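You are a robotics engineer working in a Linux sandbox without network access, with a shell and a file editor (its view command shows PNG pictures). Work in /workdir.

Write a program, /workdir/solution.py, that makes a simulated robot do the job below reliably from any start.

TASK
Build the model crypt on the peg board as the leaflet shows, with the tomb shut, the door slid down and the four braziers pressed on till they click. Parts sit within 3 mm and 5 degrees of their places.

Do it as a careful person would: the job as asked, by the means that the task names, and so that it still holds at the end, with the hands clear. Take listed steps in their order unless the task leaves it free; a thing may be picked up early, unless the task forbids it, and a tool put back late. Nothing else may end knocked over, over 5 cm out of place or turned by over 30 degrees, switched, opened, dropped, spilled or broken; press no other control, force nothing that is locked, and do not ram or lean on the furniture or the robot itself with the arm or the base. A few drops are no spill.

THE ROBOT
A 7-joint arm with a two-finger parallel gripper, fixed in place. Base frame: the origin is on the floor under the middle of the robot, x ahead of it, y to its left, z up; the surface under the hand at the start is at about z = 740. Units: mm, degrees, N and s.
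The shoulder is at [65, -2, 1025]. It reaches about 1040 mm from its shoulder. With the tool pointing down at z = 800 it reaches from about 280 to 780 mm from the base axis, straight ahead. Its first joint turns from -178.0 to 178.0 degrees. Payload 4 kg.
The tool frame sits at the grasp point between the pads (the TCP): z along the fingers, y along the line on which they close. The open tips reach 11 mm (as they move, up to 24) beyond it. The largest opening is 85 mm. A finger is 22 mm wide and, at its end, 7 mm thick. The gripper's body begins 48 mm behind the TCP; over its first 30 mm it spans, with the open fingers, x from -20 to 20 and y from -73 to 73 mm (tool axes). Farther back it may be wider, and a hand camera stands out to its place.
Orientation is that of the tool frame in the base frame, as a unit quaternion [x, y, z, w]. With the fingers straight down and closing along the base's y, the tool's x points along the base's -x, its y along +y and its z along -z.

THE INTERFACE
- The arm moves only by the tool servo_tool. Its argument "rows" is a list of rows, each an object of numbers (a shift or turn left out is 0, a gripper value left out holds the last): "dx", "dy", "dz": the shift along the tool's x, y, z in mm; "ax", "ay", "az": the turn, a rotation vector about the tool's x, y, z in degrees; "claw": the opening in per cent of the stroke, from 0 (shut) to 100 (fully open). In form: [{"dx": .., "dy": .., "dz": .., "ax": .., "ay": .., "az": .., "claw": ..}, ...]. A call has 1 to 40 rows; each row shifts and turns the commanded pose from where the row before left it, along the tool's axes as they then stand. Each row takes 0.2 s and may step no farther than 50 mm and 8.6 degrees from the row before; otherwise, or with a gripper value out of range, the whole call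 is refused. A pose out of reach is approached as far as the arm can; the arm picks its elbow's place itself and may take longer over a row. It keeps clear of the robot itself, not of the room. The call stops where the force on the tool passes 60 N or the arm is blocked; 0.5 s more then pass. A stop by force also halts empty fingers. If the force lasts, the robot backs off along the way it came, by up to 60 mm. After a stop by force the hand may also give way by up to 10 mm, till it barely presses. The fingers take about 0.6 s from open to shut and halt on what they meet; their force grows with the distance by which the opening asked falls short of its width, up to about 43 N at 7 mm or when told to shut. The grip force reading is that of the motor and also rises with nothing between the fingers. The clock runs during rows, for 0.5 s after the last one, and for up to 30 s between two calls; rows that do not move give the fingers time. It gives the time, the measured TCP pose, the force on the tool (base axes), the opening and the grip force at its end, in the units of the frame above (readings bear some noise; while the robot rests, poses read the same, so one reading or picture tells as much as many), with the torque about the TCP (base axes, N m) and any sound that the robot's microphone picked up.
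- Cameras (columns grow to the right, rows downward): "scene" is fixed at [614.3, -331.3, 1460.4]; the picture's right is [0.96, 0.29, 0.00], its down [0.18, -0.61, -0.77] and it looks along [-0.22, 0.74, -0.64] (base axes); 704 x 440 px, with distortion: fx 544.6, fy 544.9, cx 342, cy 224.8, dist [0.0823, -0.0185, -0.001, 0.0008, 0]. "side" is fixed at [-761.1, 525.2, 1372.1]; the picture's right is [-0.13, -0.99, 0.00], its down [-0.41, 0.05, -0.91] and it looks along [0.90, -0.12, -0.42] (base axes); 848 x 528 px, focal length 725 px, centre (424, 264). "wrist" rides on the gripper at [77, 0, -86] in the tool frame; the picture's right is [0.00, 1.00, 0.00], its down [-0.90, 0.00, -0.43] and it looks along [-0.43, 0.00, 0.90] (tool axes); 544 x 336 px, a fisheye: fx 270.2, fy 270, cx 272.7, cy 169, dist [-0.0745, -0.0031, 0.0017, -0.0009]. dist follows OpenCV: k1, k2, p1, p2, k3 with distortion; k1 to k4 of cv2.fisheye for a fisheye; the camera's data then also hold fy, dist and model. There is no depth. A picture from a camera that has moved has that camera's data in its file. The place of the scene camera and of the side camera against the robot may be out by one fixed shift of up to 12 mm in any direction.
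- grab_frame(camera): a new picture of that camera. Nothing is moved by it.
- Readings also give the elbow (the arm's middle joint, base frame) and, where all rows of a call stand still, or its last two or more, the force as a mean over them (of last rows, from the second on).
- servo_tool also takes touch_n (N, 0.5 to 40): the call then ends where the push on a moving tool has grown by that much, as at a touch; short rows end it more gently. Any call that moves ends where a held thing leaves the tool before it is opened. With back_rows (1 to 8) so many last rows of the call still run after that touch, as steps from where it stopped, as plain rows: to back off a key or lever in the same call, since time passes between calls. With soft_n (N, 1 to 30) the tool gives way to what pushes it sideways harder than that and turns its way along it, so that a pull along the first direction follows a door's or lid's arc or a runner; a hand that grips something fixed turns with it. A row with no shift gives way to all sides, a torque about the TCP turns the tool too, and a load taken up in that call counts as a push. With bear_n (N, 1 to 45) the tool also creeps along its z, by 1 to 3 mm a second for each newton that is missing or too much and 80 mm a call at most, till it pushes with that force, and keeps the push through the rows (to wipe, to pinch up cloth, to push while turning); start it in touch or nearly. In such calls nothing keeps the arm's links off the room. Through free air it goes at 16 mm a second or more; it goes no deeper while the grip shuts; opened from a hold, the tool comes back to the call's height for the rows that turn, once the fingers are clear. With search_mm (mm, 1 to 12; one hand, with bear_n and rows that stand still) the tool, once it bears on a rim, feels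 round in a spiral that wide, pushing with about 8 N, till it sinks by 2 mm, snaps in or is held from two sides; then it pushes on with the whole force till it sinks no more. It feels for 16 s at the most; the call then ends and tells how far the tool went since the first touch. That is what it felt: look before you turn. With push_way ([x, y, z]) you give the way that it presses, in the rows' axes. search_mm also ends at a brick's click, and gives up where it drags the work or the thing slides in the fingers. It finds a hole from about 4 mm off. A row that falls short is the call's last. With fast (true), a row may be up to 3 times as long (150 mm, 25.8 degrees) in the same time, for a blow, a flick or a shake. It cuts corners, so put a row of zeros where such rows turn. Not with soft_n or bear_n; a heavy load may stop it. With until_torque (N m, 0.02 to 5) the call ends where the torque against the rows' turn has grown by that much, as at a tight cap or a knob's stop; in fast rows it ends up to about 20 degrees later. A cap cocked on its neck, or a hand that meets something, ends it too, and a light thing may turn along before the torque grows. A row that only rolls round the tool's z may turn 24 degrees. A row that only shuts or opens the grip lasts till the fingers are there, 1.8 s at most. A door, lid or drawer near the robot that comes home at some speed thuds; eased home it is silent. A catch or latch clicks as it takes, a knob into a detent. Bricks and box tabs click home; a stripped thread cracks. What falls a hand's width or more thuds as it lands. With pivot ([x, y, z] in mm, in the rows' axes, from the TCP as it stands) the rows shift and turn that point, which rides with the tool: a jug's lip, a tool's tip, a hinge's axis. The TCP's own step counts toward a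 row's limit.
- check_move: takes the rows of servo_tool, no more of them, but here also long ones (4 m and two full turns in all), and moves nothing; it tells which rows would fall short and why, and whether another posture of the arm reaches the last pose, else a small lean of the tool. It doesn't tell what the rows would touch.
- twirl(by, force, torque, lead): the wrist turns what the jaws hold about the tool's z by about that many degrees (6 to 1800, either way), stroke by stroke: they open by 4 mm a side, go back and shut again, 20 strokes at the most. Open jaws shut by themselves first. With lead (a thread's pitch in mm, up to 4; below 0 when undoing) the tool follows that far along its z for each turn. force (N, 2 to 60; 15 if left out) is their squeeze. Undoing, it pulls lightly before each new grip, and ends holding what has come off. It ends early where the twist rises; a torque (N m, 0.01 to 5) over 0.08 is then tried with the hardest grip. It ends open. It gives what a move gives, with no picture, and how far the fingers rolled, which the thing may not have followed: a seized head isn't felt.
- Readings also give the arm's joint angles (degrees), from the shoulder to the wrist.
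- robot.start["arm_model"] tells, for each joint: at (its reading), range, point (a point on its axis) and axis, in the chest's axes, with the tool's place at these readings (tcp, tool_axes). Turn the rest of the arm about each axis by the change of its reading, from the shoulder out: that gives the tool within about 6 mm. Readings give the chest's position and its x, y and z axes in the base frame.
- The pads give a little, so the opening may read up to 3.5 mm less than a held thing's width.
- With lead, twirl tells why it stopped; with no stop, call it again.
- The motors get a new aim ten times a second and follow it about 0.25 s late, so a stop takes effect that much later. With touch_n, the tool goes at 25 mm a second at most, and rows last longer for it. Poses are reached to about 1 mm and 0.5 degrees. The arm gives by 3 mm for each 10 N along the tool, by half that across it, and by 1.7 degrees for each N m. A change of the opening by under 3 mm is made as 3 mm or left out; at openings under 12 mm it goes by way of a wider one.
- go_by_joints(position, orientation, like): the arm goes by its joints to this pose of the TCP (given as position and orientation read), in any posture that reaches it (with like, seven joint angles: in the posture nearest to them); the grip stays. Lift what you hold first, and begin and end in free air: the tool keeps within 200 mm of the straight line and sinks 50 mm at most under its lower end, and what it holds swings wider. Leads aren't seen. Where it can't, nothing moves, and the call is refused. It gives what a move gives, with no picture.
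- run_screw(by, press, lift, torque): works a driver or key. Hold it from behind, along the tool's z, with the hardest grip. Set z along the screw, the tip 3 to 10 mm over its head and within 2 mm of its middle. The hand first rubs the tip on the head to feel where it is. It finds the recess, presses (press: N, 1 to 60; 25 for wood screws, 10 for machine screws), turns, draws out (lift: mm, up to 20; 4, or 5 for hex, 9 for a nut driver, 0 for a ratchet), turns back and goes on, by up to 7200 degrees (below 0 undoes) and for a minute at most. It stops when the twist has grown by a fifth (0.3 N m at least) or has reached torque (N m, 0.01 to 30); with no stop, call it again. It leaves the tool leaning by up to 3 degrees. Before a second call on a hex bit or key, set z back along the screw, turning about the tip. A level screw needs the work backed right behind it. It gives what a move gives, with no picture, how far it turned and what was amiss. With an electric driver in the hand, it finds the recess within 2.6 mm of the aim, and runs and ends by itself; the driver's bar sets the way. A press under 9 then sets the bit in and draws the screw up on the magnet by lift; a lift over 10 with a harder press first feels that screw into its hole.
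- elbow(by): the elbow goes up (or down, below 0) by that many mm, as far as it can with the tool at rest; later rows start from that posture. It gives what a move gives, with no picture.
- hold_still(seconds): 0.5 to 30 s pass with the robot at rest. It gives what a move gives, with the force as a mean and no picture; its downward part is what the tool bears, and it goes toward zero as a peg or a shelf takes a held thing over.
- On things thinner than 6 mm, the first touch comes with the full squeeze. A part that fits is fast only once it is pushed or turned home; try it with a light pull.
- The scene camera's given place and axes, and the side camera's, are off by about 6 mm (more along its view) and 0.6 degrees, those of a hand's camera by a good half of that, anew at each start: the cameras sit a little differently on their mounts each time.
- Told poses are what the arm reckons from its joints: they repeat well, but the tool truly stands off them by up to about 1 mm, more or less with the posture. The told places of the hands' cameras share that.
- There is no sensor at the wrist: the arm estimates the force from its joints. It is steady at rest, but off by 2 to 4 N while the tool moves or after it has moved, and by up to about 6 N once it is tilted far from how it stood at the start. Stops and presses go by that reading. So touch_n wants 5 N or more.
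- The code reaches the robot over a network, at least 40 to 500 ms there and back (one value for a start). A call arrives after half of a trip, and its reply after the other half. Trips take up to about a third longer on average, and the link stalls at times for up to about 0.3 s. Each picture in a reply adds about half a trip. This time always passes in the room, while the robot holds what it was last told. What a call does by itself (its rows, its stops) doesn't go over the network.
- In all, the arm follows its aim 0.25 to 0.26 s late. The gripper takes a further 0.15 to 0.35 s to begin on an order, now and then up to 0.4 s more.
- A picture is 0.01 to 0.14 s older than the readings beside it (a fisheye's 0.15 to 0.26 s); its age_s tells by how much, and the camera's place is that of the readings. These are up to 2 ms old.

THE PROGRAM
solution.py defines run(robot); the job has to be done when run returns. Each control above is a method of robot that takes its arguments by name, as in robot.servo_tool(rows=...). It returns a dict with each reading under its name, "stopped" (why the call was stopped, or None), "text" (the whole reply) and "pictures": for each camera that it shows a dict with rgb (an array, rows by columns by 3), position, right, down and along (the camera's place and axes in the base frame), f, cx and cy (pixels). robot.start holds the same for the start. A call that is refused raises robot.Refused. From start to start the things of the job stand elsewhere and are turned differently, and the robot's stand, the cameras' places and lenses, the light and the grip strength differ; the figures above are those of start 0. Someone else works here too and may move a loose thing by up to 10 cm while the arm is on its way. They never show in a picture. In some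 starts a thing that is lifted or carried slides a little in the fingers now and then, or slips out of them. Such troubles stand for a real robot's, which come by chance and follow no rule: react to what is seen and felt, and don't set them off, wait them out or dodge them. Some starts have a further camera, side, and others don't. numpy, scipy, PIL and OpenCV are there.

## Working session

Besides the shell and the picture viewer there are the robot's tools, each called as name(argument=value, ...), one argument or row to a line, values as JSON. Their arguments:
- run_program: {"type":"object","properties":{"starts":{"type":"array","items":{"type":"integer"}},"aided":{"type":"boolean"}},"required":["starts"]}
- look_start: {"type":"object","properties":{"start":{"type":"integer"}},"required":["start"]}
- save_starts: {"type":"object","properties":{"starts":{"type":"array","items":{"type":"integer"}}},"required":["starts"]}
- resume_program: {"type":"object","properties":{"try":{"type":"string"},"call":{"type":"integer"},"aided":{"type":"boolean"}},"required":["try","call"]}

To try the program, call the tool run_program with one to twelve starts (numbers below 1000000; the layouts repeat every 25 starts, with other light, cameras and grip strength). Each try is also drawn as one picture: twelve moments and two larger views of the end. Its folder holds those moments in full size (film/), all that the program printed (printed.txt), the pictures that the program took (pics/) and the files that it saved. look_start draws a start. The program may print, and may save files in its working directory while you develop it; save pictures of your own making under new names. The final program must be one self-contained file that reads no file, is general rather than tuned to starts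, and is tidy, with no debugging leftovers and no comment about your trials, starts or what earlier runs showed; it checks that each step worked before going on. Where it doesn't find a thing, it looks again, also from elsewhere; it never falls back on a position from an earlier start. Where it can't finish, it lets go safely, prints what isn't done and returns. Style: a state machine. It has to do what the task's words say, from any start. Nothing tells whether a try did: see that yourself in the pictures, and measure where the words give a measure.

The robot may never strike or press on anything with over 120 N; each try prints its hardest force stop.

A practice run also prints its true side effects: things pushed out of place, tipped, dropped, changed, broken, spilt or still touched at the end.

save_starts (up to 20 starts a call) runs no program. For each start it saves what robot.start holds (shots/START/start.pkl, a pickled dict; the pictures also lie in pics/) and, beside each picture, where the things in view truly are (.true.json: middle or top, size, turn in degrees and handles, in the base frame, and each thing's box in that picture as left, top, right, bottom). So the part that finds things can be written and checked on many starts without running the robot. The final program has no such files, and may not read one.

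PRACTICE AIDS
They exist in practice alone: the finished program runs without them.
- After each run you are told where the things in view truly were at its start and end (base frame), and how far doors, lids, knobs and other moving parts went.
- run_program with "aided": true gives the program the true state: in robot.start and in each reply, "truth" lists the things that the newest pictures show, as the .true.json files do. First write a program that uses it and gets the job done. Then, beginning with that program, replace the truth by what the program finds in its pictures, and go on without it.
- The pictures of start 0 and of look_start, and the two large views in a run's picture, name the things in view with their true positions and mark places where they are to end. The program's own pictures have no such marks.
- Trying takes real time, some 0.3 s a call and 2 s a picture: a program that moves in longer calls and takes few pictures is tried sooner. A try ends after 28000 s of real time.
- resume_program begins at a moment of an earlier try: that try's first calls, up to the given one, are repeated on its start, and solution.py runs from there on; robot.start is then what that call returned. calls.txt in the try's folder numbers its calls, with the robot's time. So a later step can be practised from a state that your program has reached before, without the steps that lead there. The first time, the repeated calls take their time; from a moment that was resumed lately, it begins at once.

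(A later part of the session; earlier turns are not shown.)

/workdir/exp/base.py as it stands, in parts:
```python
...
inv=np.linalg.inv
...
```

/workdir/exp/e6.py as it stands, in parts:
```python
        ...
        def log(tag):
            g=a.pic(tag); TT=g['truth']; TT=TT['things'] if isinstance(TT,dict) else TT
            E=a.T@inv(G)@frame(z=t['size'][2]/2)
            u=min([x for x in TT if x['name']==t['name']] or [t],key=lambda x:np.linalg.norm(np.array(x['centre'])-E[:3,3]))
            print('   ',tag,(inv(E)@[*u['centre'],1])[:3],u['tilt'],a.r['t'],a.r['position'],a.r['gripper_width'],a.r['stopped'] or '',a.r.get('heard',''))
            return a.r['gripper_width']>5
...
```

View /workdir/v/a.png

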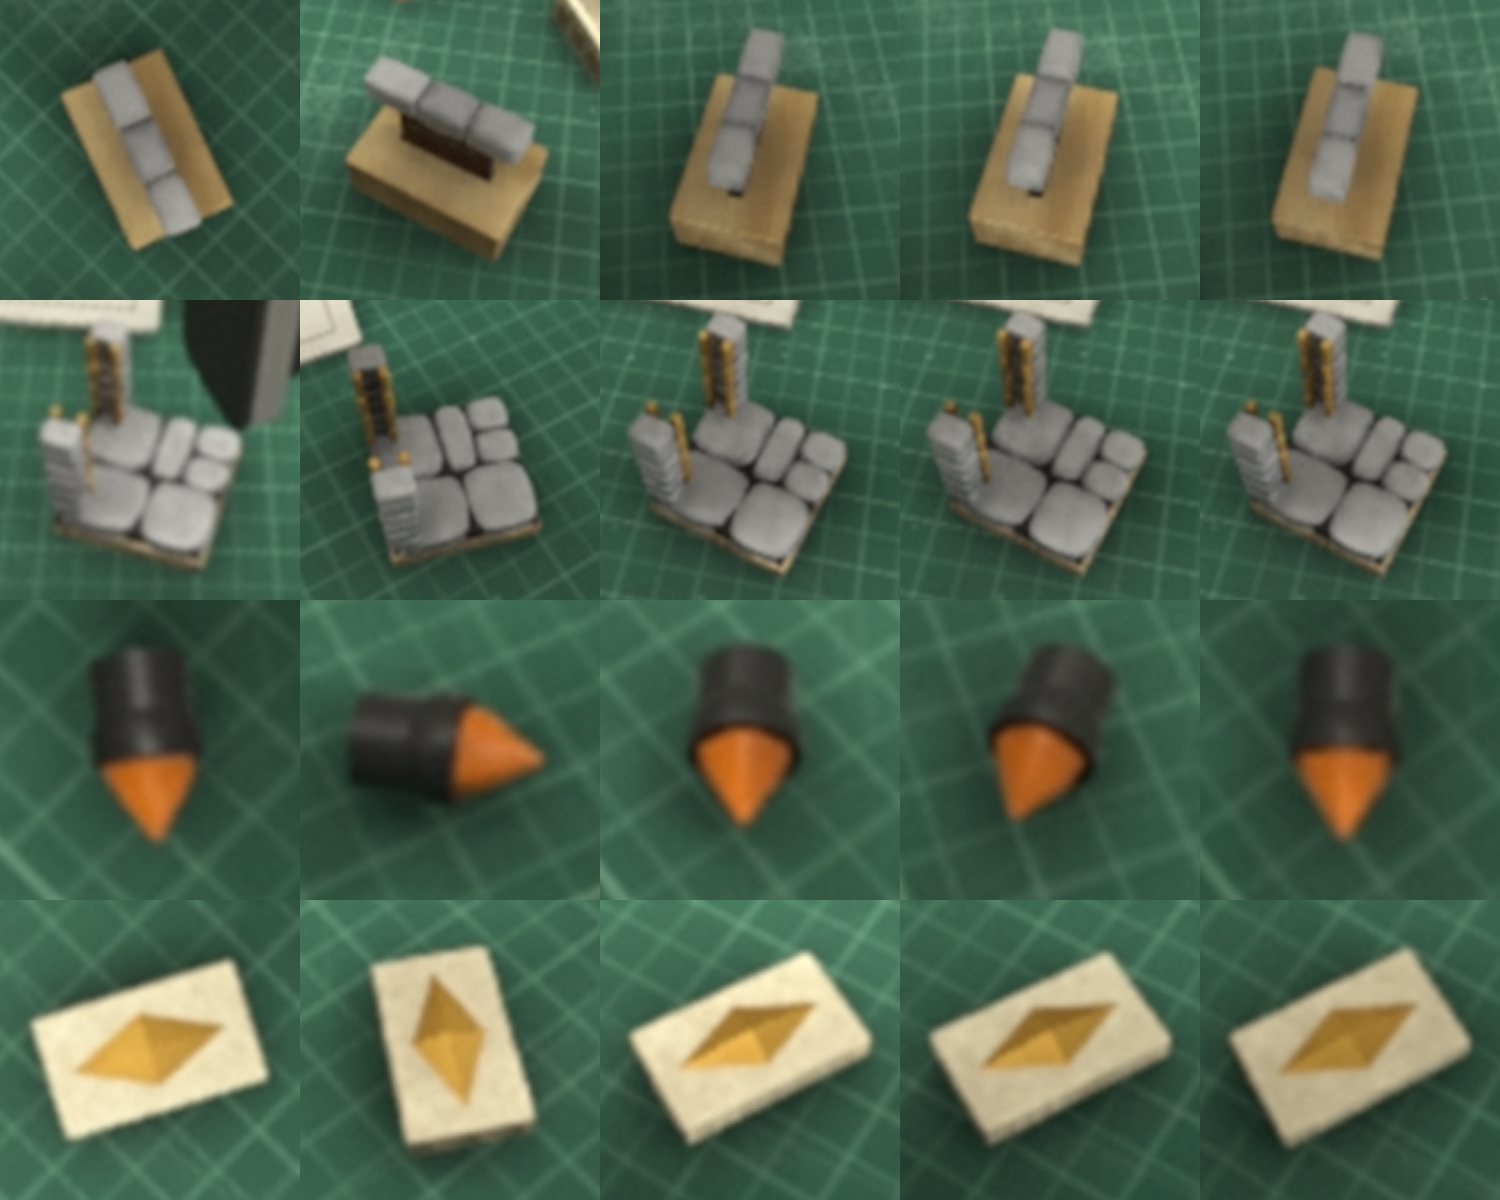

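```bash
cd /workdir; cat > src/00_head.py <<'E'
"""Builds the model crypt on the peg board, step by step as its leaflet shows.

The hand's camera finds the parts by their outlines against the green mat. A planner
picks a grasp that is clear both where a part lies and where it belongs, and sets the
part down in between when there is none. Every step is checked by sight and by feel.
Lengths are in mm, angles in degrees, forces in N.
"""
import itertools
from collections import namedtuple

import cv2
import numpy as np
from scipy.optimize import least_squares
from scipy.spatial import ConvexHull
from scipy.spatial.transform import Rotation


# ---------------------------------------------------------------- poses and shapes

def pose(x=0.0, y=0.0, z=0.0, yaw=0.0, pitch=0.0, roll=0.0):
    """A 4 x 4 transform: a shift, then turns about z, y and x."""
    angles = np.radians([yaw, pitch, roll])
    (cz, cy, cx), (sz, sy, sx) = np.cos(angles), np.sin(angles)
    return np.array([[cz * cy, cz * sy * sx - sz * cx, cz * sy * cx + sz * sx, x],
                     [sz * cy, sz * sy * sx + cz * cx, sz * sy * cx - cz * sx, y],
                     [-sy, cy * sx, cy * cx, z],
                     [0.0, 0.0, 0.0, 1.0]])


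def to_pose(vector):
    """The transform for a shift and a rotation vector."""
    frame = np.eye(4)
    frame[:3, :3] = cv2.Rodrigues(np.radians(vector[3:]))[0]
    frame[:3, 3] = vector[:3]
    return frame


def to_vector(frame):
    """The shift and the rotation vector of a transform."""
    return np.r_[frame[:3, 3], Rotation.from_matrix(frame[:3, :3]).as_rotvec(degrees=True)]


def inverse(frame):
    return np.linalg.inv(frame)


def apply(frame, points):
    return np.asarray(points, float) @ frame[:3, :3].T + frame[:3, 3]


def distance(a, b):
    """How far apart two poses are, and by what angle they differ."""
    step = to_vector(inverse(a) @ b)
    return np.linalg.norm(step[:3]), np.linalg.norm(step[3:])


def unit(vectors):
    return vectors / np.maximum(np.linalg.norm(vectors, axis=-1, keepdims=True), 1e-12)


class Solid:
    """A convex piece of a thing, given by its corners."""

    def __init__(self, corners, material):
        self.corners = np.asarray(corners, float)
        self.material = material
        self.planes = np.unique(ConvexHull(self.corners).equations.round(5), axis=0)
        low, high = self.corners.min(0), self.corners.max(0)
        self.centre, self.half = (low + high) / 2, (high - low) / 2
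        self.radius = np.linalg.norm(self.half)

    def cast(self, origin, rays):
        """The distance at which each ray meets the solid; infinite for a miss."""
        depth = np.full(len(rays), np.inf)
        toward = self.centre - origin
        near = np.flatnonzero(rays @ toward > np.sqrt(max(toward @ toward - self.radius ** 2, 0)))
        slope = rays[near] @ self.planes[:, :3].T
        slope[np.abs(slope) < 1e-9] = 1e-9
        reach = -(self.planes[:, :3] @ origin + self.planes[:, 3]) / slope
        enter = np.where(slope < 0, reach, 0).max(1)
        leave = np.where(slope > 0, reach, np.inf).min(1)
        depth[near] = np.where(enter < leave, enter, np.inf)
        return depth

    def rim(self, origin, spacing):
        """Points along the outline seen from origin, each with its outward direction."""
        along = unit(self.centre - origin)
        across = unit(np.cross(along, [0.31, 0.52, 0.05]))
        rays = self.corners - origin
        flat = rays @ np.array([across, np.cross(along, across)]).T / np.maximum(rays @ along, 1)[:, None]
        ring = self.corners[cv2.convexHull(np.float32(flat * 1e3), returnPoints=False)[:, 0]]
        sides = np.roll(ring, -1, 0) - ring
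        outward = unit(np.cross(ring - origin, sides))
        outward *= np.sign(np.sum(outward * (ring - self.corners.mean(0)), 1))[:, None]
        lengths = np.linalg.norm(sides, axis=1)
        ends = np.cumsum(lengths)
        marks = np.arange(spacing / 2, ends[-1], spacing)
        side = np.searchsorted(ends, marks)
        share = 1 - (ends[side] - marks) / lengths[side]
        return ring[side] + share[:, None] * sides[side], outward[side]


def block(xs, ys, zs, material='stone'):
    return Solid(list(itertools.product(xs, ys, zs)), material)


def drum(radii, heights, material, x=0.0, y=0.0):
    """An upright round solid with the given radius at each height."""
    turn = np.linspace(0, 2 * np.pi, 16, endpoint=False)
    return Solid([(x + r * np.cos(a), y + r * np.sin(a), z) for r, z in zip(radii, heights) for a in turn],
                 material)


def cast(solids, frame, origin, rays):
    """For each ray the distance to the nearest of the posed solids, and that solid's number."""
    origin, rays = apply(inverse(frame), origin), rays @ frame[:3, :3]
    depths = np.array([solid.cast(origin, rays) for solid in solids])
    return depths.min(0), depths.argmin(0)


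class Boxes:
    """Oriented boxes, for telling whether things would touch."""

    def __init__(self, frames, halves):
        self.frames, self.halves = np.reshape(frames, (-1, 4, 4)), np.reshape(halves, (-1, 3))

    @staticmethod
    def around(solids, margin=0.0):
        return Boxes([pose(*s.centre) for s in solids], [s.half + margin for s in solids])

    @staticmethod
    def join(groups):
        return Boxes(np.concatenate([g.frames for g in groups]), np.concatenate([g.halves for g in groups]))

    def at(self, frames):
        """The boxes carried to one pose, or to each of several."""
        frames = np.reshape(frames, (-1, 1, 4, 4))
        return Boxes(frames @ self.frames, np.tile(self.halves, (len(frames), 1)))

    def bounds(self):
        return self.frames[:, :3, 3], np.einsum('nij,nj->ni', np.abs(self.frames[:, :3, :3]), self.halves)

    def gap(self, other, enough=10.0):
        """The least gap to the other boxes, up to enough; below zero where they overlap."""
        (mine, my_size), (theirs, their_size) = self.bounds(), other.bounds()
        a, b = np.nonzero(np.all(np.abs(mine[:, None] - theirs) < my_size[:, None] + their_size + enough, 2))
        if not len(a):
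            return enough
        axes_a, axes_b = (f[:, :3, :3].transpose(0, 2, 1) for f in (self.frames[a], other.frames[b]))
        crossed = np.cross(axes_a[:, :, None], axes_b[:, None]).reshape(-1, 9, 3)
        axes = np.concatenate([axes_a, axes_b, unit(crossed + 1e-7 * axes_a[:, :1])], 1)
        apart = np.abs(np.einsum('nkj,nj->nk', axes, theirs[b] - mine[a]))
        for own, halves in ((axes_a, self.halves[a]), (axes_b, other.halves[b])):
            apart -= np.einsum('nki,ni->nk', np.abs(axes @ own.transpose(0, 2, 1)), halves)
        return min(enough, apart.max(1).min())


E
cat > /tmp/view.py <<'E'
class View:
    """One picture of the hand's camera."""
    def __init__(self, picture, correction=np.eye(4)):
        self.rgb = np.float32(picture['rgb'])
        self.focal = np.array([picture['f'], picture.get('fy', picture['f'])])
        self.middle = np.array([picture['cx'], picture['cy']])
        self.lens = np.r_[np.asarray(picture['dist'])[::-1], 1.0]
        self.told = np.eye(4)
        self.told[:3, :3] = Rotation.from_matrix(np.transpose([picture[k] for k in ('right', 'down', 'along')])).as_matrix()
        self.told[:3, 3] = picture['position']
        self.pose = self.told @ correction
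    @property
    def origin(self): return self.pose[:3,3]
    def project(self, points):
        local = (np.asarray(points) - self.origin) @ self.pose[:3, :3]
        radius = np.hypot(local[..., 0], local[..., 1]) + 1e-9
        angle = np.arctan2(radius, local[..., 2])
        return local[..., :2] * (angle * np.polyval(self.lens, angle ** 2) / radius)[..., None] * self.focal + self.middle
E
python - <<'E'
import sys; sys.path.insert(0,'/workdir')
from geo import *
# colour statistics along the mat / things, all starts with logs
for s in (1,2,3,5,8,11,20,21):
    L=pickle.load(open(f'/workdir/runs/011_start{s}/log.pkl','rb'))
    out=[]
    for n,c,r in L:
        if n not in('survey','cal') : continue
        im=c['rgb'].astype(float); R,G,B=im.transpose(2,0,1)
        m=(R<.75*G)&(B<G)&(B>.6*G)&(G>30)
        out.append(np.median(im[m],0))
    out=np.array(out); print(s,out[:,1].astype(int),(out[:,0]/out[:,1]).round(2)[[0,4,8,12]],(out[:,2]/out[:,1]).round(2)[[0,4,8,12]])
E
```

```text
1 [134 128 125 134 124 107 101  98 112  95  97 102 105 110 129] [0.61 0.6  0.61 0.61] [0.86 0.86 0.86 0.87]
2 [130 127 130 139 132 107 107 104 104 115 104  98  97 119 124] [0.62 0.62 0.62 0.63] [0.82 0.82 0.82 0.81]
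3 [111 106 106  99  94  97  92  95 114 103 102  96  96  92  91] [0.63 0.62 0.64 0.64] [0.84 0.85 0.84 0.84]
5 [107 102 110 103 114 107 108 102 110  91  97  93 102 106  99] [0.6 0.6 0.6 0.6] [0.84 0.84 0.85 0.84]
8 [129 131 131 128 134 119 123 101  96 122 132 120 126 121 137] [0.59 0.59 0.58 0.59] [0.82 0.82 0.82 0.83]
11 [122 130 126 122 108  96  93 102 103  94 106  95 114 105 107] [0.62 0.62 0.62 0.63] [0.84 0.84 0.83 0.84]
20 [105 110  98 114 102 110 101  96 106  97  91  90 106  91 101] [0.61 0.61 0.61 0.62] [0.81 0.82 0.82 0.82]
21 [142 110 130 127 129 106 105 103 106 103  93  96 114 124 122] [0.58 0.57 0.58 0.58] [0.85 0.85 0.86 0.85]
```

```bash
cd /workdir; cat > src/10_models.py <<'E'
# ---------------------------------------------------------------- the kit

EDGE = 25.4          # half a tile
PITCH = 51.8         # from peg to peg
WALL_Y = 19.9        # the middle of a tile's wall
PIN = 17.4           # a corner's pin, from the middle of its tile
BOARD_HEIGHT = 14.0
FULL, THICK = (-EDGE, EDGE), (14.4, EDGE)

TILE = [block(FULL, FULL, (0, 5), 'wood'), block((-25, 25), (-25, 25), (5, 12))]
STAND = [block((-27.5, 27.5), (-17.5, 17.5), (-4, 22), 'wood')]
PEGS = np.array([(i * PITCH, j * PITCH, 3.2) for i in (-1, 0, 1) for j in (-1, 0, 1)])
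BOARD = [block((-92, 92), (-104, 92), (-BOARD_HEIGHT, 0), 'board'),
         block((-19, 19), (-103, -78), (0, 5)), block((-19, 19), (-91, -78), (5, 10))]
BOARD += [block((x - 6.5, x + 6.5), (y - 6.5, y + 6.5), (0, 5.5), 'cream') for x, y, _ in PEGS]

SOLIDS = {
    'floor': TILE + [block((-4.2, 4.2), (-11, 11), (12, 18))],
    'wall': TILE + [block(FULL, THICK, (12, 63))],
    'doorway': TILE + [block((side * 17, side * EDGE), THICK, (12, 53)) for side in (-1, 1)]
    + [block((side * 13, side * 17), THICK, (12, 52), 'gold') for side in (-1, 1)],
    'corner': TILE + [block(FULL, THICK, (12, 63)), block((-EDGE, -14.4), FULL, (12, 63)),
                      block((-EDGE, -9.4), (9.4, EDGE), (12, 66.5)), drum((3, 3), (66.5, 74), 'black', -PIN, PIN)],
    'tomb': [block((-12, 12), (-21, 21), (0, 3), 'cream')]
    + [block((side * 8, side * 12), (-21, 21), (3, 18), 'cream') for side in (-1, 1)]
    + [block((-8, 8), (side * 17, side * 21), (3, 18), 'cream') for side in (-1, 1)],
    'lid': [block((-7.5, 7.5), (-16.5, 16.5), (0, 4), 'cream'), block((-13, 13), (-22, 22), (4, 9), 'cream'),
            Solid([(-7.5, 0, 9), (7.5, 0, 9), (0, -16, 9), (0, 16, 9), (0, 0, 13)], 'gold')],
    'door': [block((-15, 15), (-2, 2), (0, 40), 'plank'), block((-25, 25), (-5.5, 5.5), (40, 50))],
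    'brazier': [drum((7.5, 7.5), (0, 11), 'black'), drum((7.5, 9, 9), (11, 15, 16.5), 'black'),
                drum((7.2, 0.5), (16.5, 29), 'flame')],
}


E
cat > src/20_view.py <<'E'
# ---------------------------------------------------------------- seeing

MAT_COLOUR = np.float32([66, 110, 91])


class View:
    """A picture of the hand's fisheye camera, with its colours balanced on the mat."""

    def __init__(self, picture, tool, opening, correction):
        self.focal = np.array([picture['f'], picture['fy']])
        self.middle = np.array([picture['cx'], picture['cy']])
        self.lens = np.r_[np.asarray(picture['dist'])[::-1], 1.0]
        self.told = pose(*picture['position'])
        axes = np.transpose([picture[name] for name in ('right', 'down', 'along')])
        self.told[:3, :3] = Rotation.from_matrix(axes).as_matrix()
        self.tool = tool
        self.correct(correction)

        rgb = np.float32(picture['rgb'])
        red, green, blue = cv2.split(rgb)
        sure = (red < 0.75 * green) & (blue < green) & (blue > 0.6 * green) & (green > 30)
        self.rgb = rgb * MAT_COLOUR / np.median(rgb[sure], 0) if sure.sum() > 1000 else rgb
        red, green, blue = cv2.split(self.rgb)
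        self.green = green - 0.6 * red - 0.4 * blue
        self.matness = np.minimum(self.green / 0.31, (green - red) / 0.4) / (green + 12)

        rows, columns = np.indices(red.shape)
        inside = np.hypot(columns - self.middle[0], rows - self.middle[1]) < 0.97 * self.focal[0]
        self.open = np.float32(inside & (self.mask(finger_solids(opening), tool, 2) == 0))

    def correct(self, correction):
        self.pose = self.told @ correction
        self.origin = self.pose[:3, 3]

    def project(self, points):
        local = (np.asarray(points) - self.origin) @ self.pose[:3, :3]
        radius = np.hypot(local[..., 0], local[..., 1]) + 1e-9
        angle = np.minimum(np.arctan2(radius, local[..., 2]), 1.7)
        scale = angle * np.polyval(self.lens, angle ** 2) / radius
        return local[..., :2] * scale[..., None] * self.focal + self.middle

    def rays(self, pixels):
        flat = (np.asarray(pixels, float) - self.middle) / self.focal
        angle = radius = np.linalg.norm(flat, axis=-1) + 1e-9
        for _ in range(6):
            angle = radius / np.polyval(self.lens, angle ** 2)
        local = np.concatenate([flat * (np.sin(angle) / radius)[..., None], np.cos(angle)[..., None]], -1)
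        return local @ self.pose[:3, :3].T

    @staticmethod
    def sample(image, pixels):
        """The image's values at a list or a grid of pixel places; zero outside it."""
        grid = np.float32(pixels if pixels.ndim == 3 else pixels[None])
        values = cv2.remap(image, grid[..., 0], grid[..., 1], cv2.INTER_LINEAR)
        return values if pixels.ndim == 3 else values[0]

    def shows(self, points):
        """Whether the points lie in the picture and clear of the fingers."""
        return self.sample(self.open, self.project(points)) > 0.99

    def mask(self, solids, frame, grow=0):
        """The pixels that the posed solids cover, grown or shrunk by some pixels."""
        image = np.zeros(self.green.shape, np.uint8)
        origin = apply(inverse(frame), self.origin)
        for solid in solids:
            ring = self.project(apply(frame, solid.rim(origin, max(1.0, solid.radius / 40))[0]))
            cv2.fillPoly(image, [np.int32(np.round(ring * 8))], 1, shift=3)
        kernel = cv2.getStructuringElement(cv2.MORPH_ELLIPSE, (2 * abs(grow) + 1,) * 2)
        return (cv2.dilate if grow > 0 else cv2.erode)(image, kernel)

    def outline(self, solids, frame, spacing):
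        """The outline of a posed thing: points in its own frame, their pixels and outward normals."""
        origin = apply(inverse(frame), self.origin)
        points, outward = (np.concatenate(c) for c in zip(*(solid.rim(origin, spacing) for solid in solids)))
        free = np.isinf(cast(solids, np.eye(4), origin, unit(points + outward - origin))[0])
        points, outward = points[free], outward[free]
        pixels = self.project(apply(frame, points))
        return points, pixels, unit(self.project(apply(frame, points + 0.2 * outward)) - pixels)

    def mat_edges(self, pixels, normals, reach):
        """How far out along each normal the mat begins (nan if not within reach), and where it can be seen."""
        offsets = np.arange(-2 * np.ceil(reach) - 6, 2 * np.ceil(reach) + 7) / 2
        grid = pixels[:, None] + offsets[:, None] * normals[:, None]
        mat, green, clear = self.sample(self.matness, grid) > 0.4, self.sample(self.green, grid), \
            self.sample(self.open, grid) > 0.99
        begins = ~mat[:, 5:-7] & mat[:, 6:-6] & ~mat[:, 2:-10] & mat[:, 9:-3] & clear[:, :-12] & clear[:, 12:]
        nearest = np.where(begins, np.abs(offsets[6:-6]), np.inf).argmin(1)
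        each = np.arange(len(pixels))
        window = green[each[:, None], nearest[:, None] + np.arange(12)]
        inner, outer = window[:, :2].mean(1), window[:, -2:].mean(1)
        rise = np.clip((window - inner[:, None]) / np.maximum(outer - inner, 1)[:, None], -0.2, 1.2)
        found = offsets[nearest + 11] + 0.25 - 0.5 * rise.sum(1)
        middle = len(offsets) // 2
        return np.where(begins[each, nearest] & (outer - inner > 6), found, np.nan), \
            clear[:, middle - 6] & clear[:, middle + 6]


Fit = namedtuple('Fit', 'pose share doubt')


def fit_outline(views, solids, frame, freedom, reaches=(5, 2.5, 1.5, 1.2), pivot=None, spacing=2.0):
    """Moves a thing till its outline lies on the edge of the mat in all views.

    freedom tells how far it may plausibly shift and turn in the axes of pivot. The result has
    the share of the visible outline that matched, and the doubt left in each of those six ways.
    """
    pivot = pose(*frame[:3, 3]) if pivot is None else pivot
    base, freedom, state = inverse(pivot) @ frame, np.asarray(freedom, float), np.zeros(6)
    loose = np.flatnonzero(freedom)
    share, doubt = 0.0, freedom.copy()
    for reach in reaches:
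        matches, visible = [], 0
        for view in views:
            scale = view.focal[0] / np.linalg.norm(frame[:3, 3] - view.origin)
            points, pixels, normals = view.outline(solids, frame, spacing)
            offsets, clear = view.mat_edges(pixels, normals, max(reach * scale, 1.5))
            good = np.isfinite(offsets)
            matches.append((view, points[good], (pixels + offsets[:, None] * normals)[good], normals[good]))
            visible += clear.sum()

        def misses(vector):
            placed = pivot @ to_pose(vector) @ base
            return np.concatenate([np.sum((view.project(apply(placed, points)) - targets) * normals, 1)
                                   for view, points, targets, normals in matches])

        for _ in range(3):
            miss = misses(state)
            if len(miss) < 8:
                return Fit(frame, 0.0, freedom)
            slopes = np.transpose([misses(state + 0.01 * np.eye(6)[k]) - miss for k in loose]) / 0.01
            weights = 0.5 / (1 + (miss / max(0.6, 0.4 * reach)) ** 2)
            normal = slopes.T @ (slopes * weights[:, None]) + np.diag(freedom[loose] ** -2)
            state[loose] -= np.linalg.solve(normal, slopes.T @ (miss * weights) + state[loose] / freedom[loose] ** 2)
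        frame = pivot @ to_pose(state) @ base
        share = np.sum(np.abs(misses(state)) < 1.5) / max(visible, 1)
        doubt[loose] = np.sqrt(np.diag(np.linalg.inv(normal)))
    return Fit(frame, share, doubt)


E
cat > src/15_hand.py <<'E'
# ---------------------------------------------------------------- the hand and the arm

CAMERA = pose(77, 0, -86, pitch=-25.45)    # in the tool's frame; it looks along its z


def tip_reach(opening):
    """How far the finger tips stand out beyond the grasp point."""
    return np.sqrt(57.15 ** 2 - (opening / 2 - 4.9) ** 2) - 33.0


def finger_solids(opening):
    """Pads, their carriers and the links of both fingers, in the tool's frame."""
    face, tip = opening / 2, tip_reach(opening)
    solids = []
    for side in (-1, 1):
        for width, inner, outer, back, front in ((11, 0, 7.5, 38, 0), (13.5, 3, 14, 45, 19), (19.5, 1, 15, 58, 37),
                                                 (14, 10, 33, 60, 36)):
            solids.append(block((-width, width), (side * (face + inner), side * (face + outer)),
                                (tip - back, tip - front), 'black'))
        solids.append(block((-20, 20), (side * 8, side * (62 + opening / 8)), (-95, tip - 56), 'black'))
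    return solids


E
cat > dev.py <<'E'
"""dev helpers: load the concatenated program as a module"""
import glob, types, pickle, json, sys, time
import numpy as np, cv2
np.set_printoptions(precision=2,suppress=True,linewidth=200)
src=''.join(open(f).read() for f in sorted(glob.glob('/workdir/src/*.py')))
open('/workdir/prog.py','w').write(src.rstrip()+'\n')
from prog import *
import prog
def tool_of(r):
    T=pose(*r['position']); T[:3,:3]=Rotation.from_quat(r['orientation']).as_matrix(); return T
def logviews(path,corr=np.eye(4)):
    return [(n,View(c,tool_of(r),r['gripper_width'],corr)) for n,c,r in pickle.load(open(path,'rb')) if c.get('model')=='fisheye']
def draw(view,items,centre,half=60,zoom=4,reach=3):
    """crop round a 3D point, with outlines (red) and found edges (yellow)"""
    c=view.project(centre); h=int(half*270/np.linalg.norm(np.asarray(centre)-view.origin)); n=zoom*100; k=n/(2*h)
    M=np.float32([[k,0,n/2-k*c[0]],[0,k,n/2-k*c[1]]])
    im=cv2.warpAffine(np.uint8(np.clip(view.rgb[...,::-1]*(0.6+0.4*view.open[...,None])*1.15,0,255)),M,(n,n),flags=cv2.INTER_CUBIC)
    for solids,frame in items:
        p,px,nm=view.outline(solids,frame,2.0)
        if not len(p): continue
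        o,_=view.mat_edges(px,nm,reach)
        for q,d,e in zip(px,nm,o):
            cv2.circle(im,tuple(np.int32((M@[*q,1])*8)),8,(0,0,255),-1,cv2.LINE_AA,3)
            if np.isfinite(e): cv2.circle(im,tuple(np.int32((M@[*(q+e*d),1])*8)),8,(0,255,255),-1,cv2.LINE_AA,3)
    return im
def sheet(ims,cols,path='/workdir/v/a.png'):
    ims=list(ims)+[np.zeros_like(ims[0])]*(-len(ims)%cols)
    cv2.imwrite(path,np.vstack([np.hstack(ims[i:i+cols]) for i in range(0,len(ims),cols)]))
def yaw_of(T): return np.degrees(np.arctan2(T[1,0],T[0,0]))
E
cat > /tmp/t1.py <<'E'
import sys; sys.path.insert(0,'/workdir')
from dev import *
X=np.load('/workdir/cal0.npy'); C=to_pose(X[:6])
L=logviews('/workdir/runs/004_start0/log.pkl',C)
items={'wall':('wall',pose(87,423,740,-117)),'wall2':('wall',pose(648,158,740,-112)),'corner':('corner',pose(266,543,740,0)),'corner2':('corner',pose(399,104,740,99)),'doorway':('doorway',pose(638,303,740,28)),'floor':('floor',pose(527,243,740,-75)),'tomb':('tomb',pose(292,458,740,-14)),'lid':('lid',pose(484,131,740,-73)),'door':('door',pose(205,442,744,-65)),'brazier':('brazier',pose(320,170,749,96+180)@pose(pitch=84)@pose(z=-14.5))}
del items['corner']
ims=[]
for n,(k,T) in items.items():
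    V=[v for m,v in L if m==n]; S=SOLIDS[k]+(STAND if k=='door' else [])
    t=time.time(); f=fit_outline(V,S,T,[5,5,0,0,0,8]); dt=time.time()-t
    g=fit_outline(V,S,T,[5,5,3,0,0,8])
    one=np.array([to_vector(inverse(f.pose)@fit_outline([v],S,T,[5,5,0,0,0,8]).pose) for v in V])
    print(n,to_vector(inverse(T)@f.pose),round(f.share,2),'freez',round(g.pose[2,3]-T[2,3],2),'single',np.abs(one).max(0),round(dt,2))
    for v in V[1:3]: ims.append(draw(v,[(S,f.pose)],apply(f.pose,[0,0,25 if k in('wall','corner','doorway','door') else 10]),55 if k in('wall','corner','doorway','door','floor') else 30,zoom=3))
sheet(ims,6)
E
python /tmp/t1.py
```

```text
wall [ 1.23 -0.45  0.    0.    0.    0.58] 0.9 freez 0.66 single [0.29 0.53 0.   0.   0.   0.65] 0.04
wall2 [ 0.23 -0.42  0.    0.    0.   -1.14] 0.76 freez 0.74 single [1.29 0.36 0.   0.   0.   0.7 ] 0.03
corner2 [ 0.2   0.36  0.    0.    0.   -0.42] 0.92 freez 0.07 single [0.25 0.61 0.   0.   0.   0.8 ] 0.06
doorway [-0.06 -0.4   0.    0.    0.    1.33] 0.77 freez -0.47 single [0.23 0.84 0.   0.   0.   1.14] 0.05
floor [-0.3  -0.87  0.    0.    0.    0.4 ] 0.77 freez 1.16 single [0.39 0.45 0.   0.   0.   0.36] 0.03
tomb [ 0.14 -1.21  0.    0.    0.    0.64] 0.75 freez 1.63 single [0.72 1.79 0.   0.   0.   0.48] 0.04
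lid [ 0.04 -0.08  0.    0.    0.    0.56] 0.58 freez 3.8 single [0.79 0.49 0.   0.   0.   0.75] 0.04
door [ 0.3  -1.16  0.    0.    0.   -0.53] 0.78 freez -0.0 single [0.84 1.03 0.   0.   0.   1.32] 0.03
brazier [-0.02 -0.58 -0.19  0.43 -0.   -0.05] 0.67 freez 2.46 single [0.09 0.98 0.85 3.65 0.   0.38] 0.03
```

View /workdir/v/a.png

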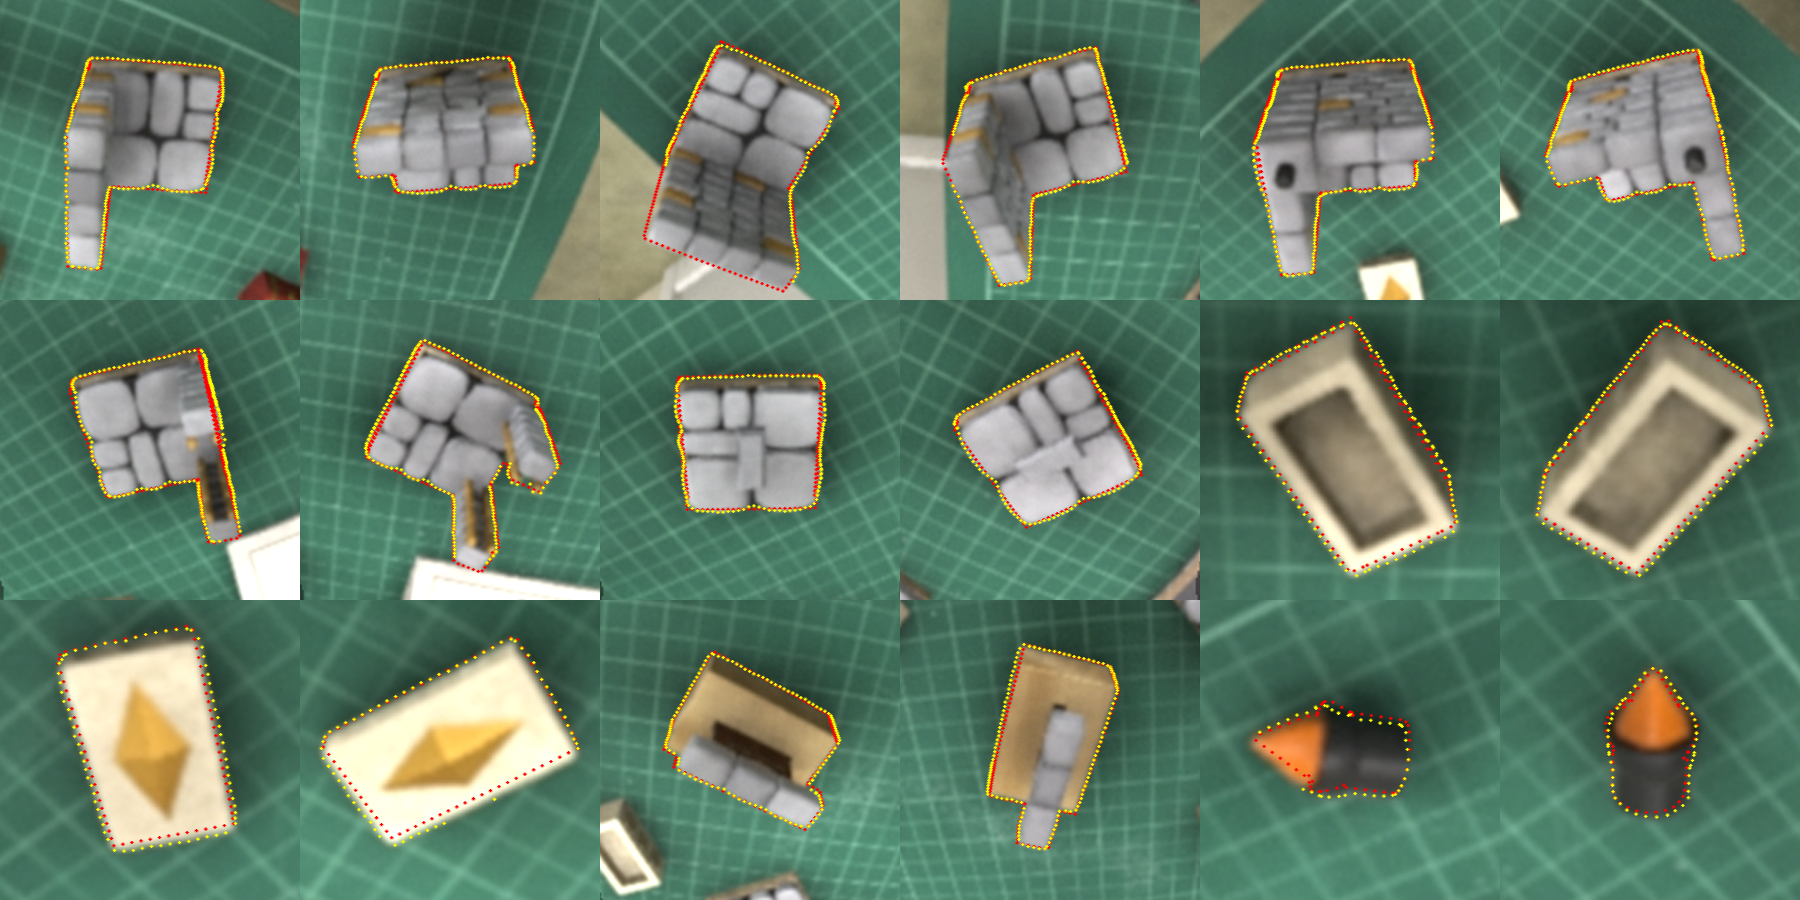

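```bash
cd /workdir; cat > /tmp/t2.py <<'E'
import sys; sys.path.insert(0,'/workdir')
from dev import *
import matplotlib; matplotlib.use('Agg'); import matplotlib.pyplot as plt
X=np.load('/workdir/cal0.npy'); C=to_pose(X[:6])
L=logviews('/workdir/runs/004_start0/log.pkl',C)
fig,ax=plt.subplots(2,4,figsize=(16,7))
for j,(n,k,T) in enumerate((('tomb','tomb',pose(292,458,740,-14)),('lid','lid',pose(484,131,740,-73)),('floor','floor',pose(527,243,740,-75)),('brazier','brazier',pose(320,170,749,96+180)@pose(pitch=84)@pose(z=-14.5)))):
    V=[v for m,v in L if m==n]; f=fit_outline(V,SOLIDS[k],T,[5,5,0,0,0,8]); v=V[0]
    p,px,nm=v.outline(SOLIDS[k],f.pose,1.0)
    if k=='brazier': s=p[:,2]<10
    else: s=p[:,2]>3
    o=np.arange(-6,6.1,.25); prof=v.sample(v.rgb,px[s][:,None]+o[:,None]*nm[s][:,None])
    m=np.median(prof,0); lin=(m/255)**2.2
    for c,col in enumerate('rgb'): ax[0,j].plot(o,m[:,c],col); ax[1,j].plot(o,lin[:,c]/lin.max(),col)
    ax[0,j].plot(o,3*(m@[-.6,1,-.4]),'k'); g=lin@[-.6,1,-.4]; ax[1,j].plot(o,g/g.max(),'k'); ax[0,j].grid(); ax[1,j].grid(); ax[0,j].set_title(n)
plt.tight_layout(); plt.savefig('/workdir/v/a.png',dpi=70)
E
python /tmp/t2.py
```

```text
Traceback (most recent call last):
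  File "/tmp/t2.py", line 3, in <module>
    import matplotlib; matplotlib.use('Agg'); import matplotlib.pyplot as plt
    ^^^^^^^^^^^^^^^^^
ModuleNotFoundError: No module named 'matplotlib'
```

View /workdir/v/a.png

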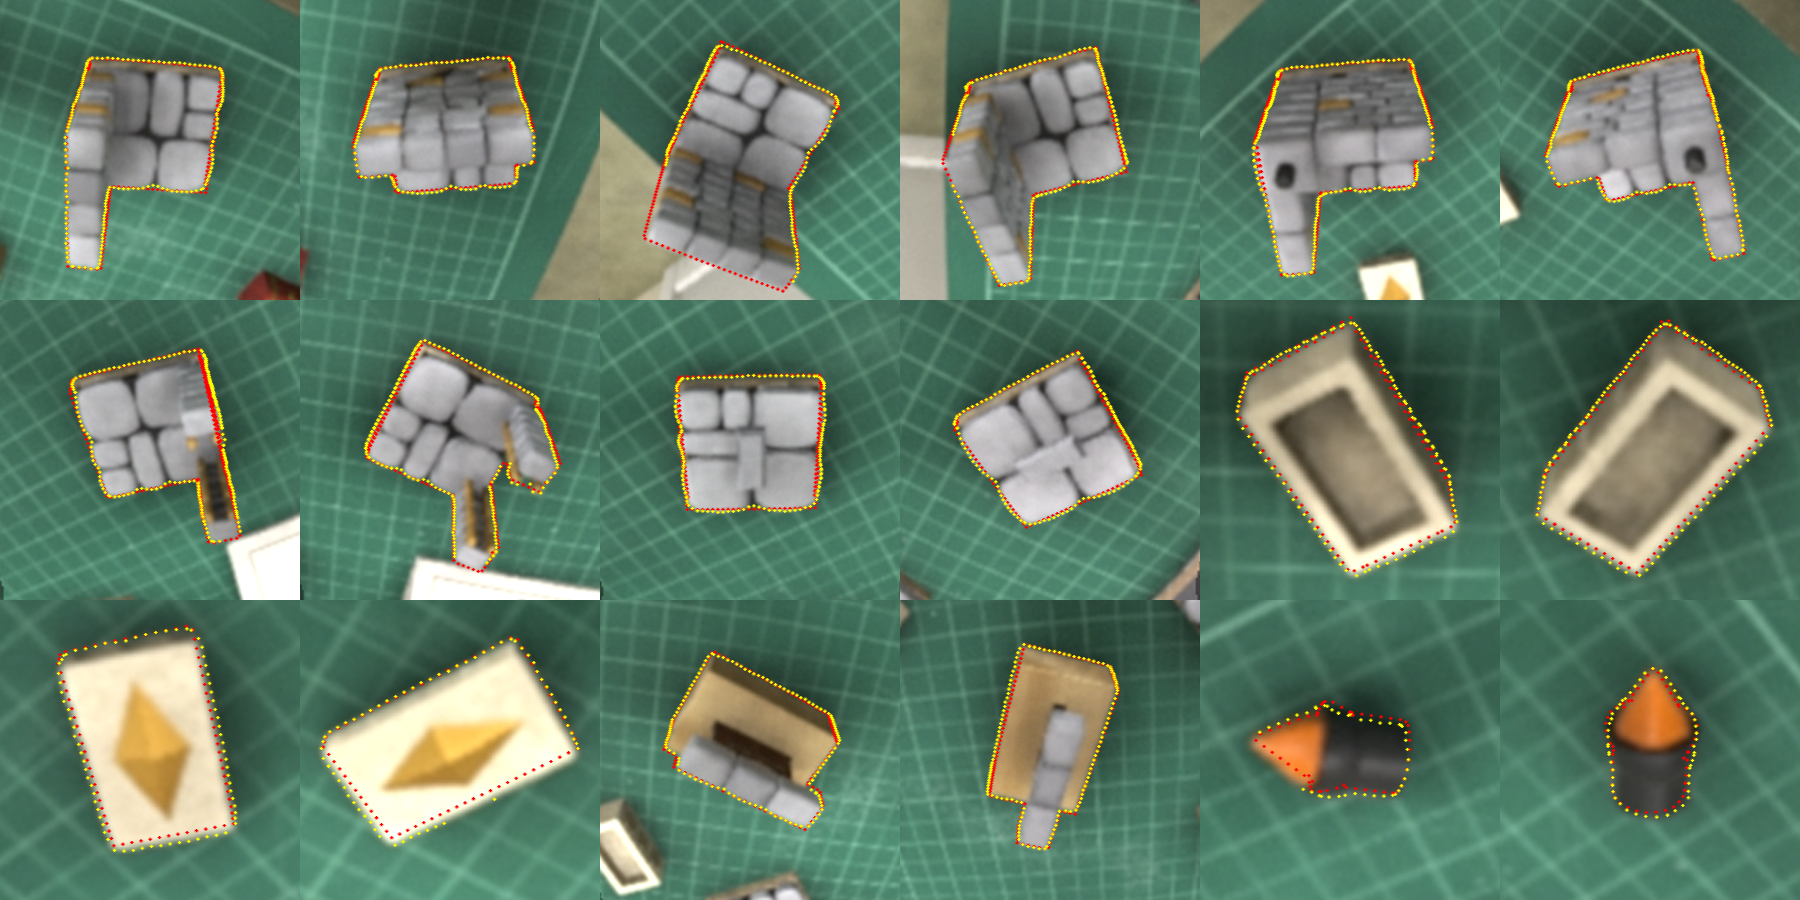

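```bash
cd /workdir; cat > /tmp/t2.py <<'E'
import sys; sys.path.insert(0,'/workdir')
from dev import *
X=np.load('/workdir/cal0.npy'); C=to_pose(X[:6])
L=logviews('/workdir/runs/004_start0/log.pkl',C)
for j,(n,k,T) in enumerate((('tomb','tomb',pose(292,458,740,-14)),('lid','lid',pose(484,131,740,-73)),('brazier','brazier',pose(320,170,749,96+180)@pose(pitch=84)@pose(z=-14.5)))):
    V=[v for m,v in L if m==n]; f=fit_outline(V,SOLIDS[k],T,[5,5,0,0,0,8]); v=V[0]
    p,px,nm=v.outline(SOLIDS[k],f.pose,1.0)
    if k=='brazier': s=p[:,2]<10
    else: s=p[:,2]>3
    o=np.arange(-5,5.1,.5); prof=v.sample(v.rgb,px[s][:,None]+o[:,None]*nm[s][:,None])
    m=prof.mean(0); lin=((prof/255)**2.2).mean(0)
    nz=lambda a: np.int32(np.round(100*(a-a[:2].mean())/(a[-2:].mean()-a[:2].mean())))
    print(n,m[0],m[-1]); print(' R   ',nz(m[:,0])); print(' Rlin',nz(lin[:,0])); print(' g   ',nz(m@[-.6,1,-.4])); print(' glin',nz(lin@[-.6,1,-.4]))
E
python /tmp/t2.py
```

```text
tomb [216.24 210.91 178.62] [51.91 81.48 67.  ]
 R    [  2  -2  -5  -6  -6  -5  -1   4  13  24  38  52  66  78  87  93  97  99 100 100 100]
 Rlin [  4  -4  -8 -11 -10  -8  -2   7  20  36  52  67  79  88  93  97  98  99 100 100 100]
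 g    [ -1   1   3   4   5   7   8  10  13  18  25  34  44  55  66  76  84  91  95  99 101]
 glin [ 11 -11 -24 -34 -40 -42 -40 -33 -19  -2  18  41  65  87 102 110 112 110 106 102  98]
lid [232.04 223.89 194.42] [53.96 86.18 72.08]
 R    [  0   0   0   0   0   0   2   6  13  24  37  53  68  82  91  97  99 100 100 100 100]
 Rlin [  0   0   0  -1  -1   0   3  10  21  37  54  71  84  92  97  99 100 100 100 100 100]
 g    [  0   0   0   0   1   2   3   5   9  14  22  32  44  56  67  78  86  92  96  99 101]
 glin [  1  -1   4  15  37  69 105 141 176 207 216 186 112  20 -49 -69 -44   1  46  84 116]
brazier [55.15 55.39 53.1 ] [48.1  80.36 65.57]
 R    [ -8   8  20  33  47  57  64  67  65  60  51  46  46  53  65  78  85  91  94  98 102]
 Rlin [ -6   6  16  27  38  45  50  54  57  60  60  61  62  66  74  81  87  91  94  98 102]
 g    [  0   0   1   1   3   5   7  12  19  28  40  51  62  73  82  88  92  96  98  99 101]
 glin [  0   0   0   1   2   3   5   8  14  22  33  46  59  71  81  88  93  96  99 100 100]
```

```bash
cd /workdir; python - <<'E'
s=open('src/20_view.py').read()
s=s.replace("""        found = offsets[nearest + 11] + 0.25 - 0.5 * rise.sum(1)
""","""        found = offsets[nearest + 11] + 0.25 - 0.5 * rise.sum(1)
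        light = self.sample(self.light, pixels[:, None] + (found[:, None] + [-2.2, 2.2])[..., None] * normals[:, None])
        found -= BLOOM * (light[:, 0] - light[:, 1])
""")
s=s.replace("""        self.green = green - 0.6""","""        self.light = np.log(0.3 * red + 0.6 * green + 0.1 * blue + 8)
        self.green = green - 0.6""")
s=s.replace("""MAT_COLOUR = np.float32([66, 110, 91])
""","""MAT_COLOUR = np.float32([66, 110, 91])
BLOOM = 1.35    # pixels by which an edge spreads to its darker side, per unit of log brightness
""")
open('src/20_view.py','w').write(s)
E
cat > /tmp/t3.py <<'E'
import sys; sys.path.insert(0,'/workdir')
from dev import *
X=np.load('/workdir/cal0.npy'); C=to_pose(X[:6])
L=logviews('/workdir/runs/004_start0/log.pkl',C)
def tile(a): return [block((-a[0],a[0]),(-a[0],a[0]),(0,5),'wood'), block((-a[1],a[1]),(-a[1],a[1]),(5,a[2]))]
M={
'wall':(lambda a:tile(a)+[block((-a[3],a[3]),(a[4],a[5]),(12,a[6]))],[25.4,25,12,25.4,14.4,25.4,63],[('wall',pose(87,423,740,-117)),('wall2',pose(648,158,740,-112))]),
'floor':(lambda a:tile(a),[25.4,25,12],[('floor',pose(527,243,740,-75))]),
'corner':(lambda a:tile(a)+[block((-a[5],a[3]),(a[4],a[5]),(12,a[6])),block((-a[5],-a[4]),(-a[3],a[5]),(12,a[6])),block((-a[7],-9.4),(9.4,a[7]),(12,a[8]))],[25.4,25,12,25.4,14.4,25.4,63,25.4,66.5],[('corner2',pose(399,104,740,99))]),
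'doorway':(lambda a:tile(a)+[block((s*17,s*a[3]),(a[4],a[5]),(12,a[6])) for s in(-1,1)]+[block((s*a[7],s*17),(19.9-a[8],19.9+a[8]),(12,52)) for s in(-1,1)],[25.4,25,12,25.4,14.4,25.4,53,13,5.5],[('doorway',pose(638,303,740,28))]),
'tomb':(lambda a:[block((-a[0],a[0]),(-a[1],a[1]),(0,a[2]))],[12,21,18],[('tomb',pose(292,458,740,-14))]),
'lid':(lambda a:[block((-a[0],a[0]),(-a[1],a[1]),(a[2],a[3]))],[13,22,4,9],[('lid',pose(484,131,740,-73))]),
'door':(lambda a:[block((-15,15),(-2,2),(0,40)),block((a[6]-a[0],a[6]+a[0]),(a[7]-a[1],a[7]+a[1]),(40,a[2])),block((-a[3],a[3]),(-a[4],a[4]),(-4,a[5]))],[25,5.5,50,27.5,17.5,22,0,0],[('door',pose(205,442,744,-65))]),
'brazier':(lambda a:[drum((a[0],a[0]),(0,11),'b'),drum((a[0],a[1],a[1]),(11,15,a[2]),'b'),drum((a[3],a[4],.5),(a[2],20,a[5]),'b')],[7.5,9,16.5,7.2,6,29],[('brazier',pose(320,170,749,96+180)@pose(pitch=84)@pose(z=-14.5))]),
}
for k,(mk,a0,obs) in M.items():
    a0=np.array(a0,float); a=a0.copy(); Ts=[T for n,T in obs]; Vs=[[v for m,v in L if m==n] for n,T in obs]
    def res(a,Ts,ref=None):
        S=mk(a); out=[]
        for T,V in zip(Ts,Vs):
            for v in V:
                p,px,nm=v.outline(S,T,.5); o,_=v.mat_edges(px,nm,3); out.append(o[np.isfinite(o)])
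        return np.concatenate(out)
    def cost(x):
        TT=[pose(*T[:3,3])@pose(*x[len(a0)+3*i:][:2],0,x[len(a0)+3*i+2])@pose(*-T[:3,3])@T for i,T in enumerate(Ts)]
        r=res(x[:len(a0)],TT); return np.mean(np.log1p((r/.6)**2))+.002*np.sum((x[:len(a0)]-a0)**2)
    Ts=[fit_outline(V,mk(a),T,[5,5,0,0,0,8]).pose for T,V in zip(Ts,Vs)]
    x=np.r_[a,np.zeros(3*len(Ts))]; c0=c=cost(x)
    for step in (.5,.3,.2,.15,.1,.1):
        for i in range(len(x)):
            for sg in(1,-1):
                for _ in range(4):
                    y=x.copy(); y[i]+=sg*step; d=cost(y)
                    if d<c: x,c=y,d
                    else: break
    print(k,a0,'->',x,round(c0,3),round(c,3))
E
time python /tmp/t3.py
```

```text
wall [25.4 25.  12.  25.4 14.4 25.4 63. ] -> [25.4  25.15 10.95 24.7  15.4  24.9  63.1   0.    0.    0.5   0.    0.15  0.85] 0.91 0.476
floor [25.4 25.  12. ] -> [25.55 24.8  11.4   0.2   0.15 -0.1 ] 0.77 0.558
corner [25.4 25.  12.  25.4 14.4 25.4 63.  25.4 66.5] -> [25.7  24.5  11.8  24.55 15.3  25.1  63.1  25.1  67.5   0.    0.1  -0.45] 0.851 0.371
doorway [25.4 25.  12.  25.4 14.4 25.4 53.  13.   5.5] -> [25.5  24.3  11.8  23.85 14.55 25.4  51.5  13.2   5.5   0.    0.   -0.3 ] 0.864 0.411
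tomb [12. 21. 18.] -> [11.85 20.8  18.25  0.   -0.15 -0.15] 0.31 0.257
lid [13. 22.  4.  9.] -> [13.   21.85  4.9  10.65 -0.3  -0.4  -0.25] 0.67 0.244
door [25.   5.5 50.  27.5 17.5 22.   0.   0. ] -> [24.1   4.8  50.3  27.45 17.9  19.9  -0.2  -0.25 -0.15  0.15  0.2 ] 0.692 0.254
brazier [ 7.5  9.  16.5  7.2  6.  29. ] -> [ 8.6   8.75 16.75  8.4   6.   29.   -0.3  -0.2   0.65] 1.116 0.72
real	0m20.065s
user	0m19.820s
sys	0m0.416s
```

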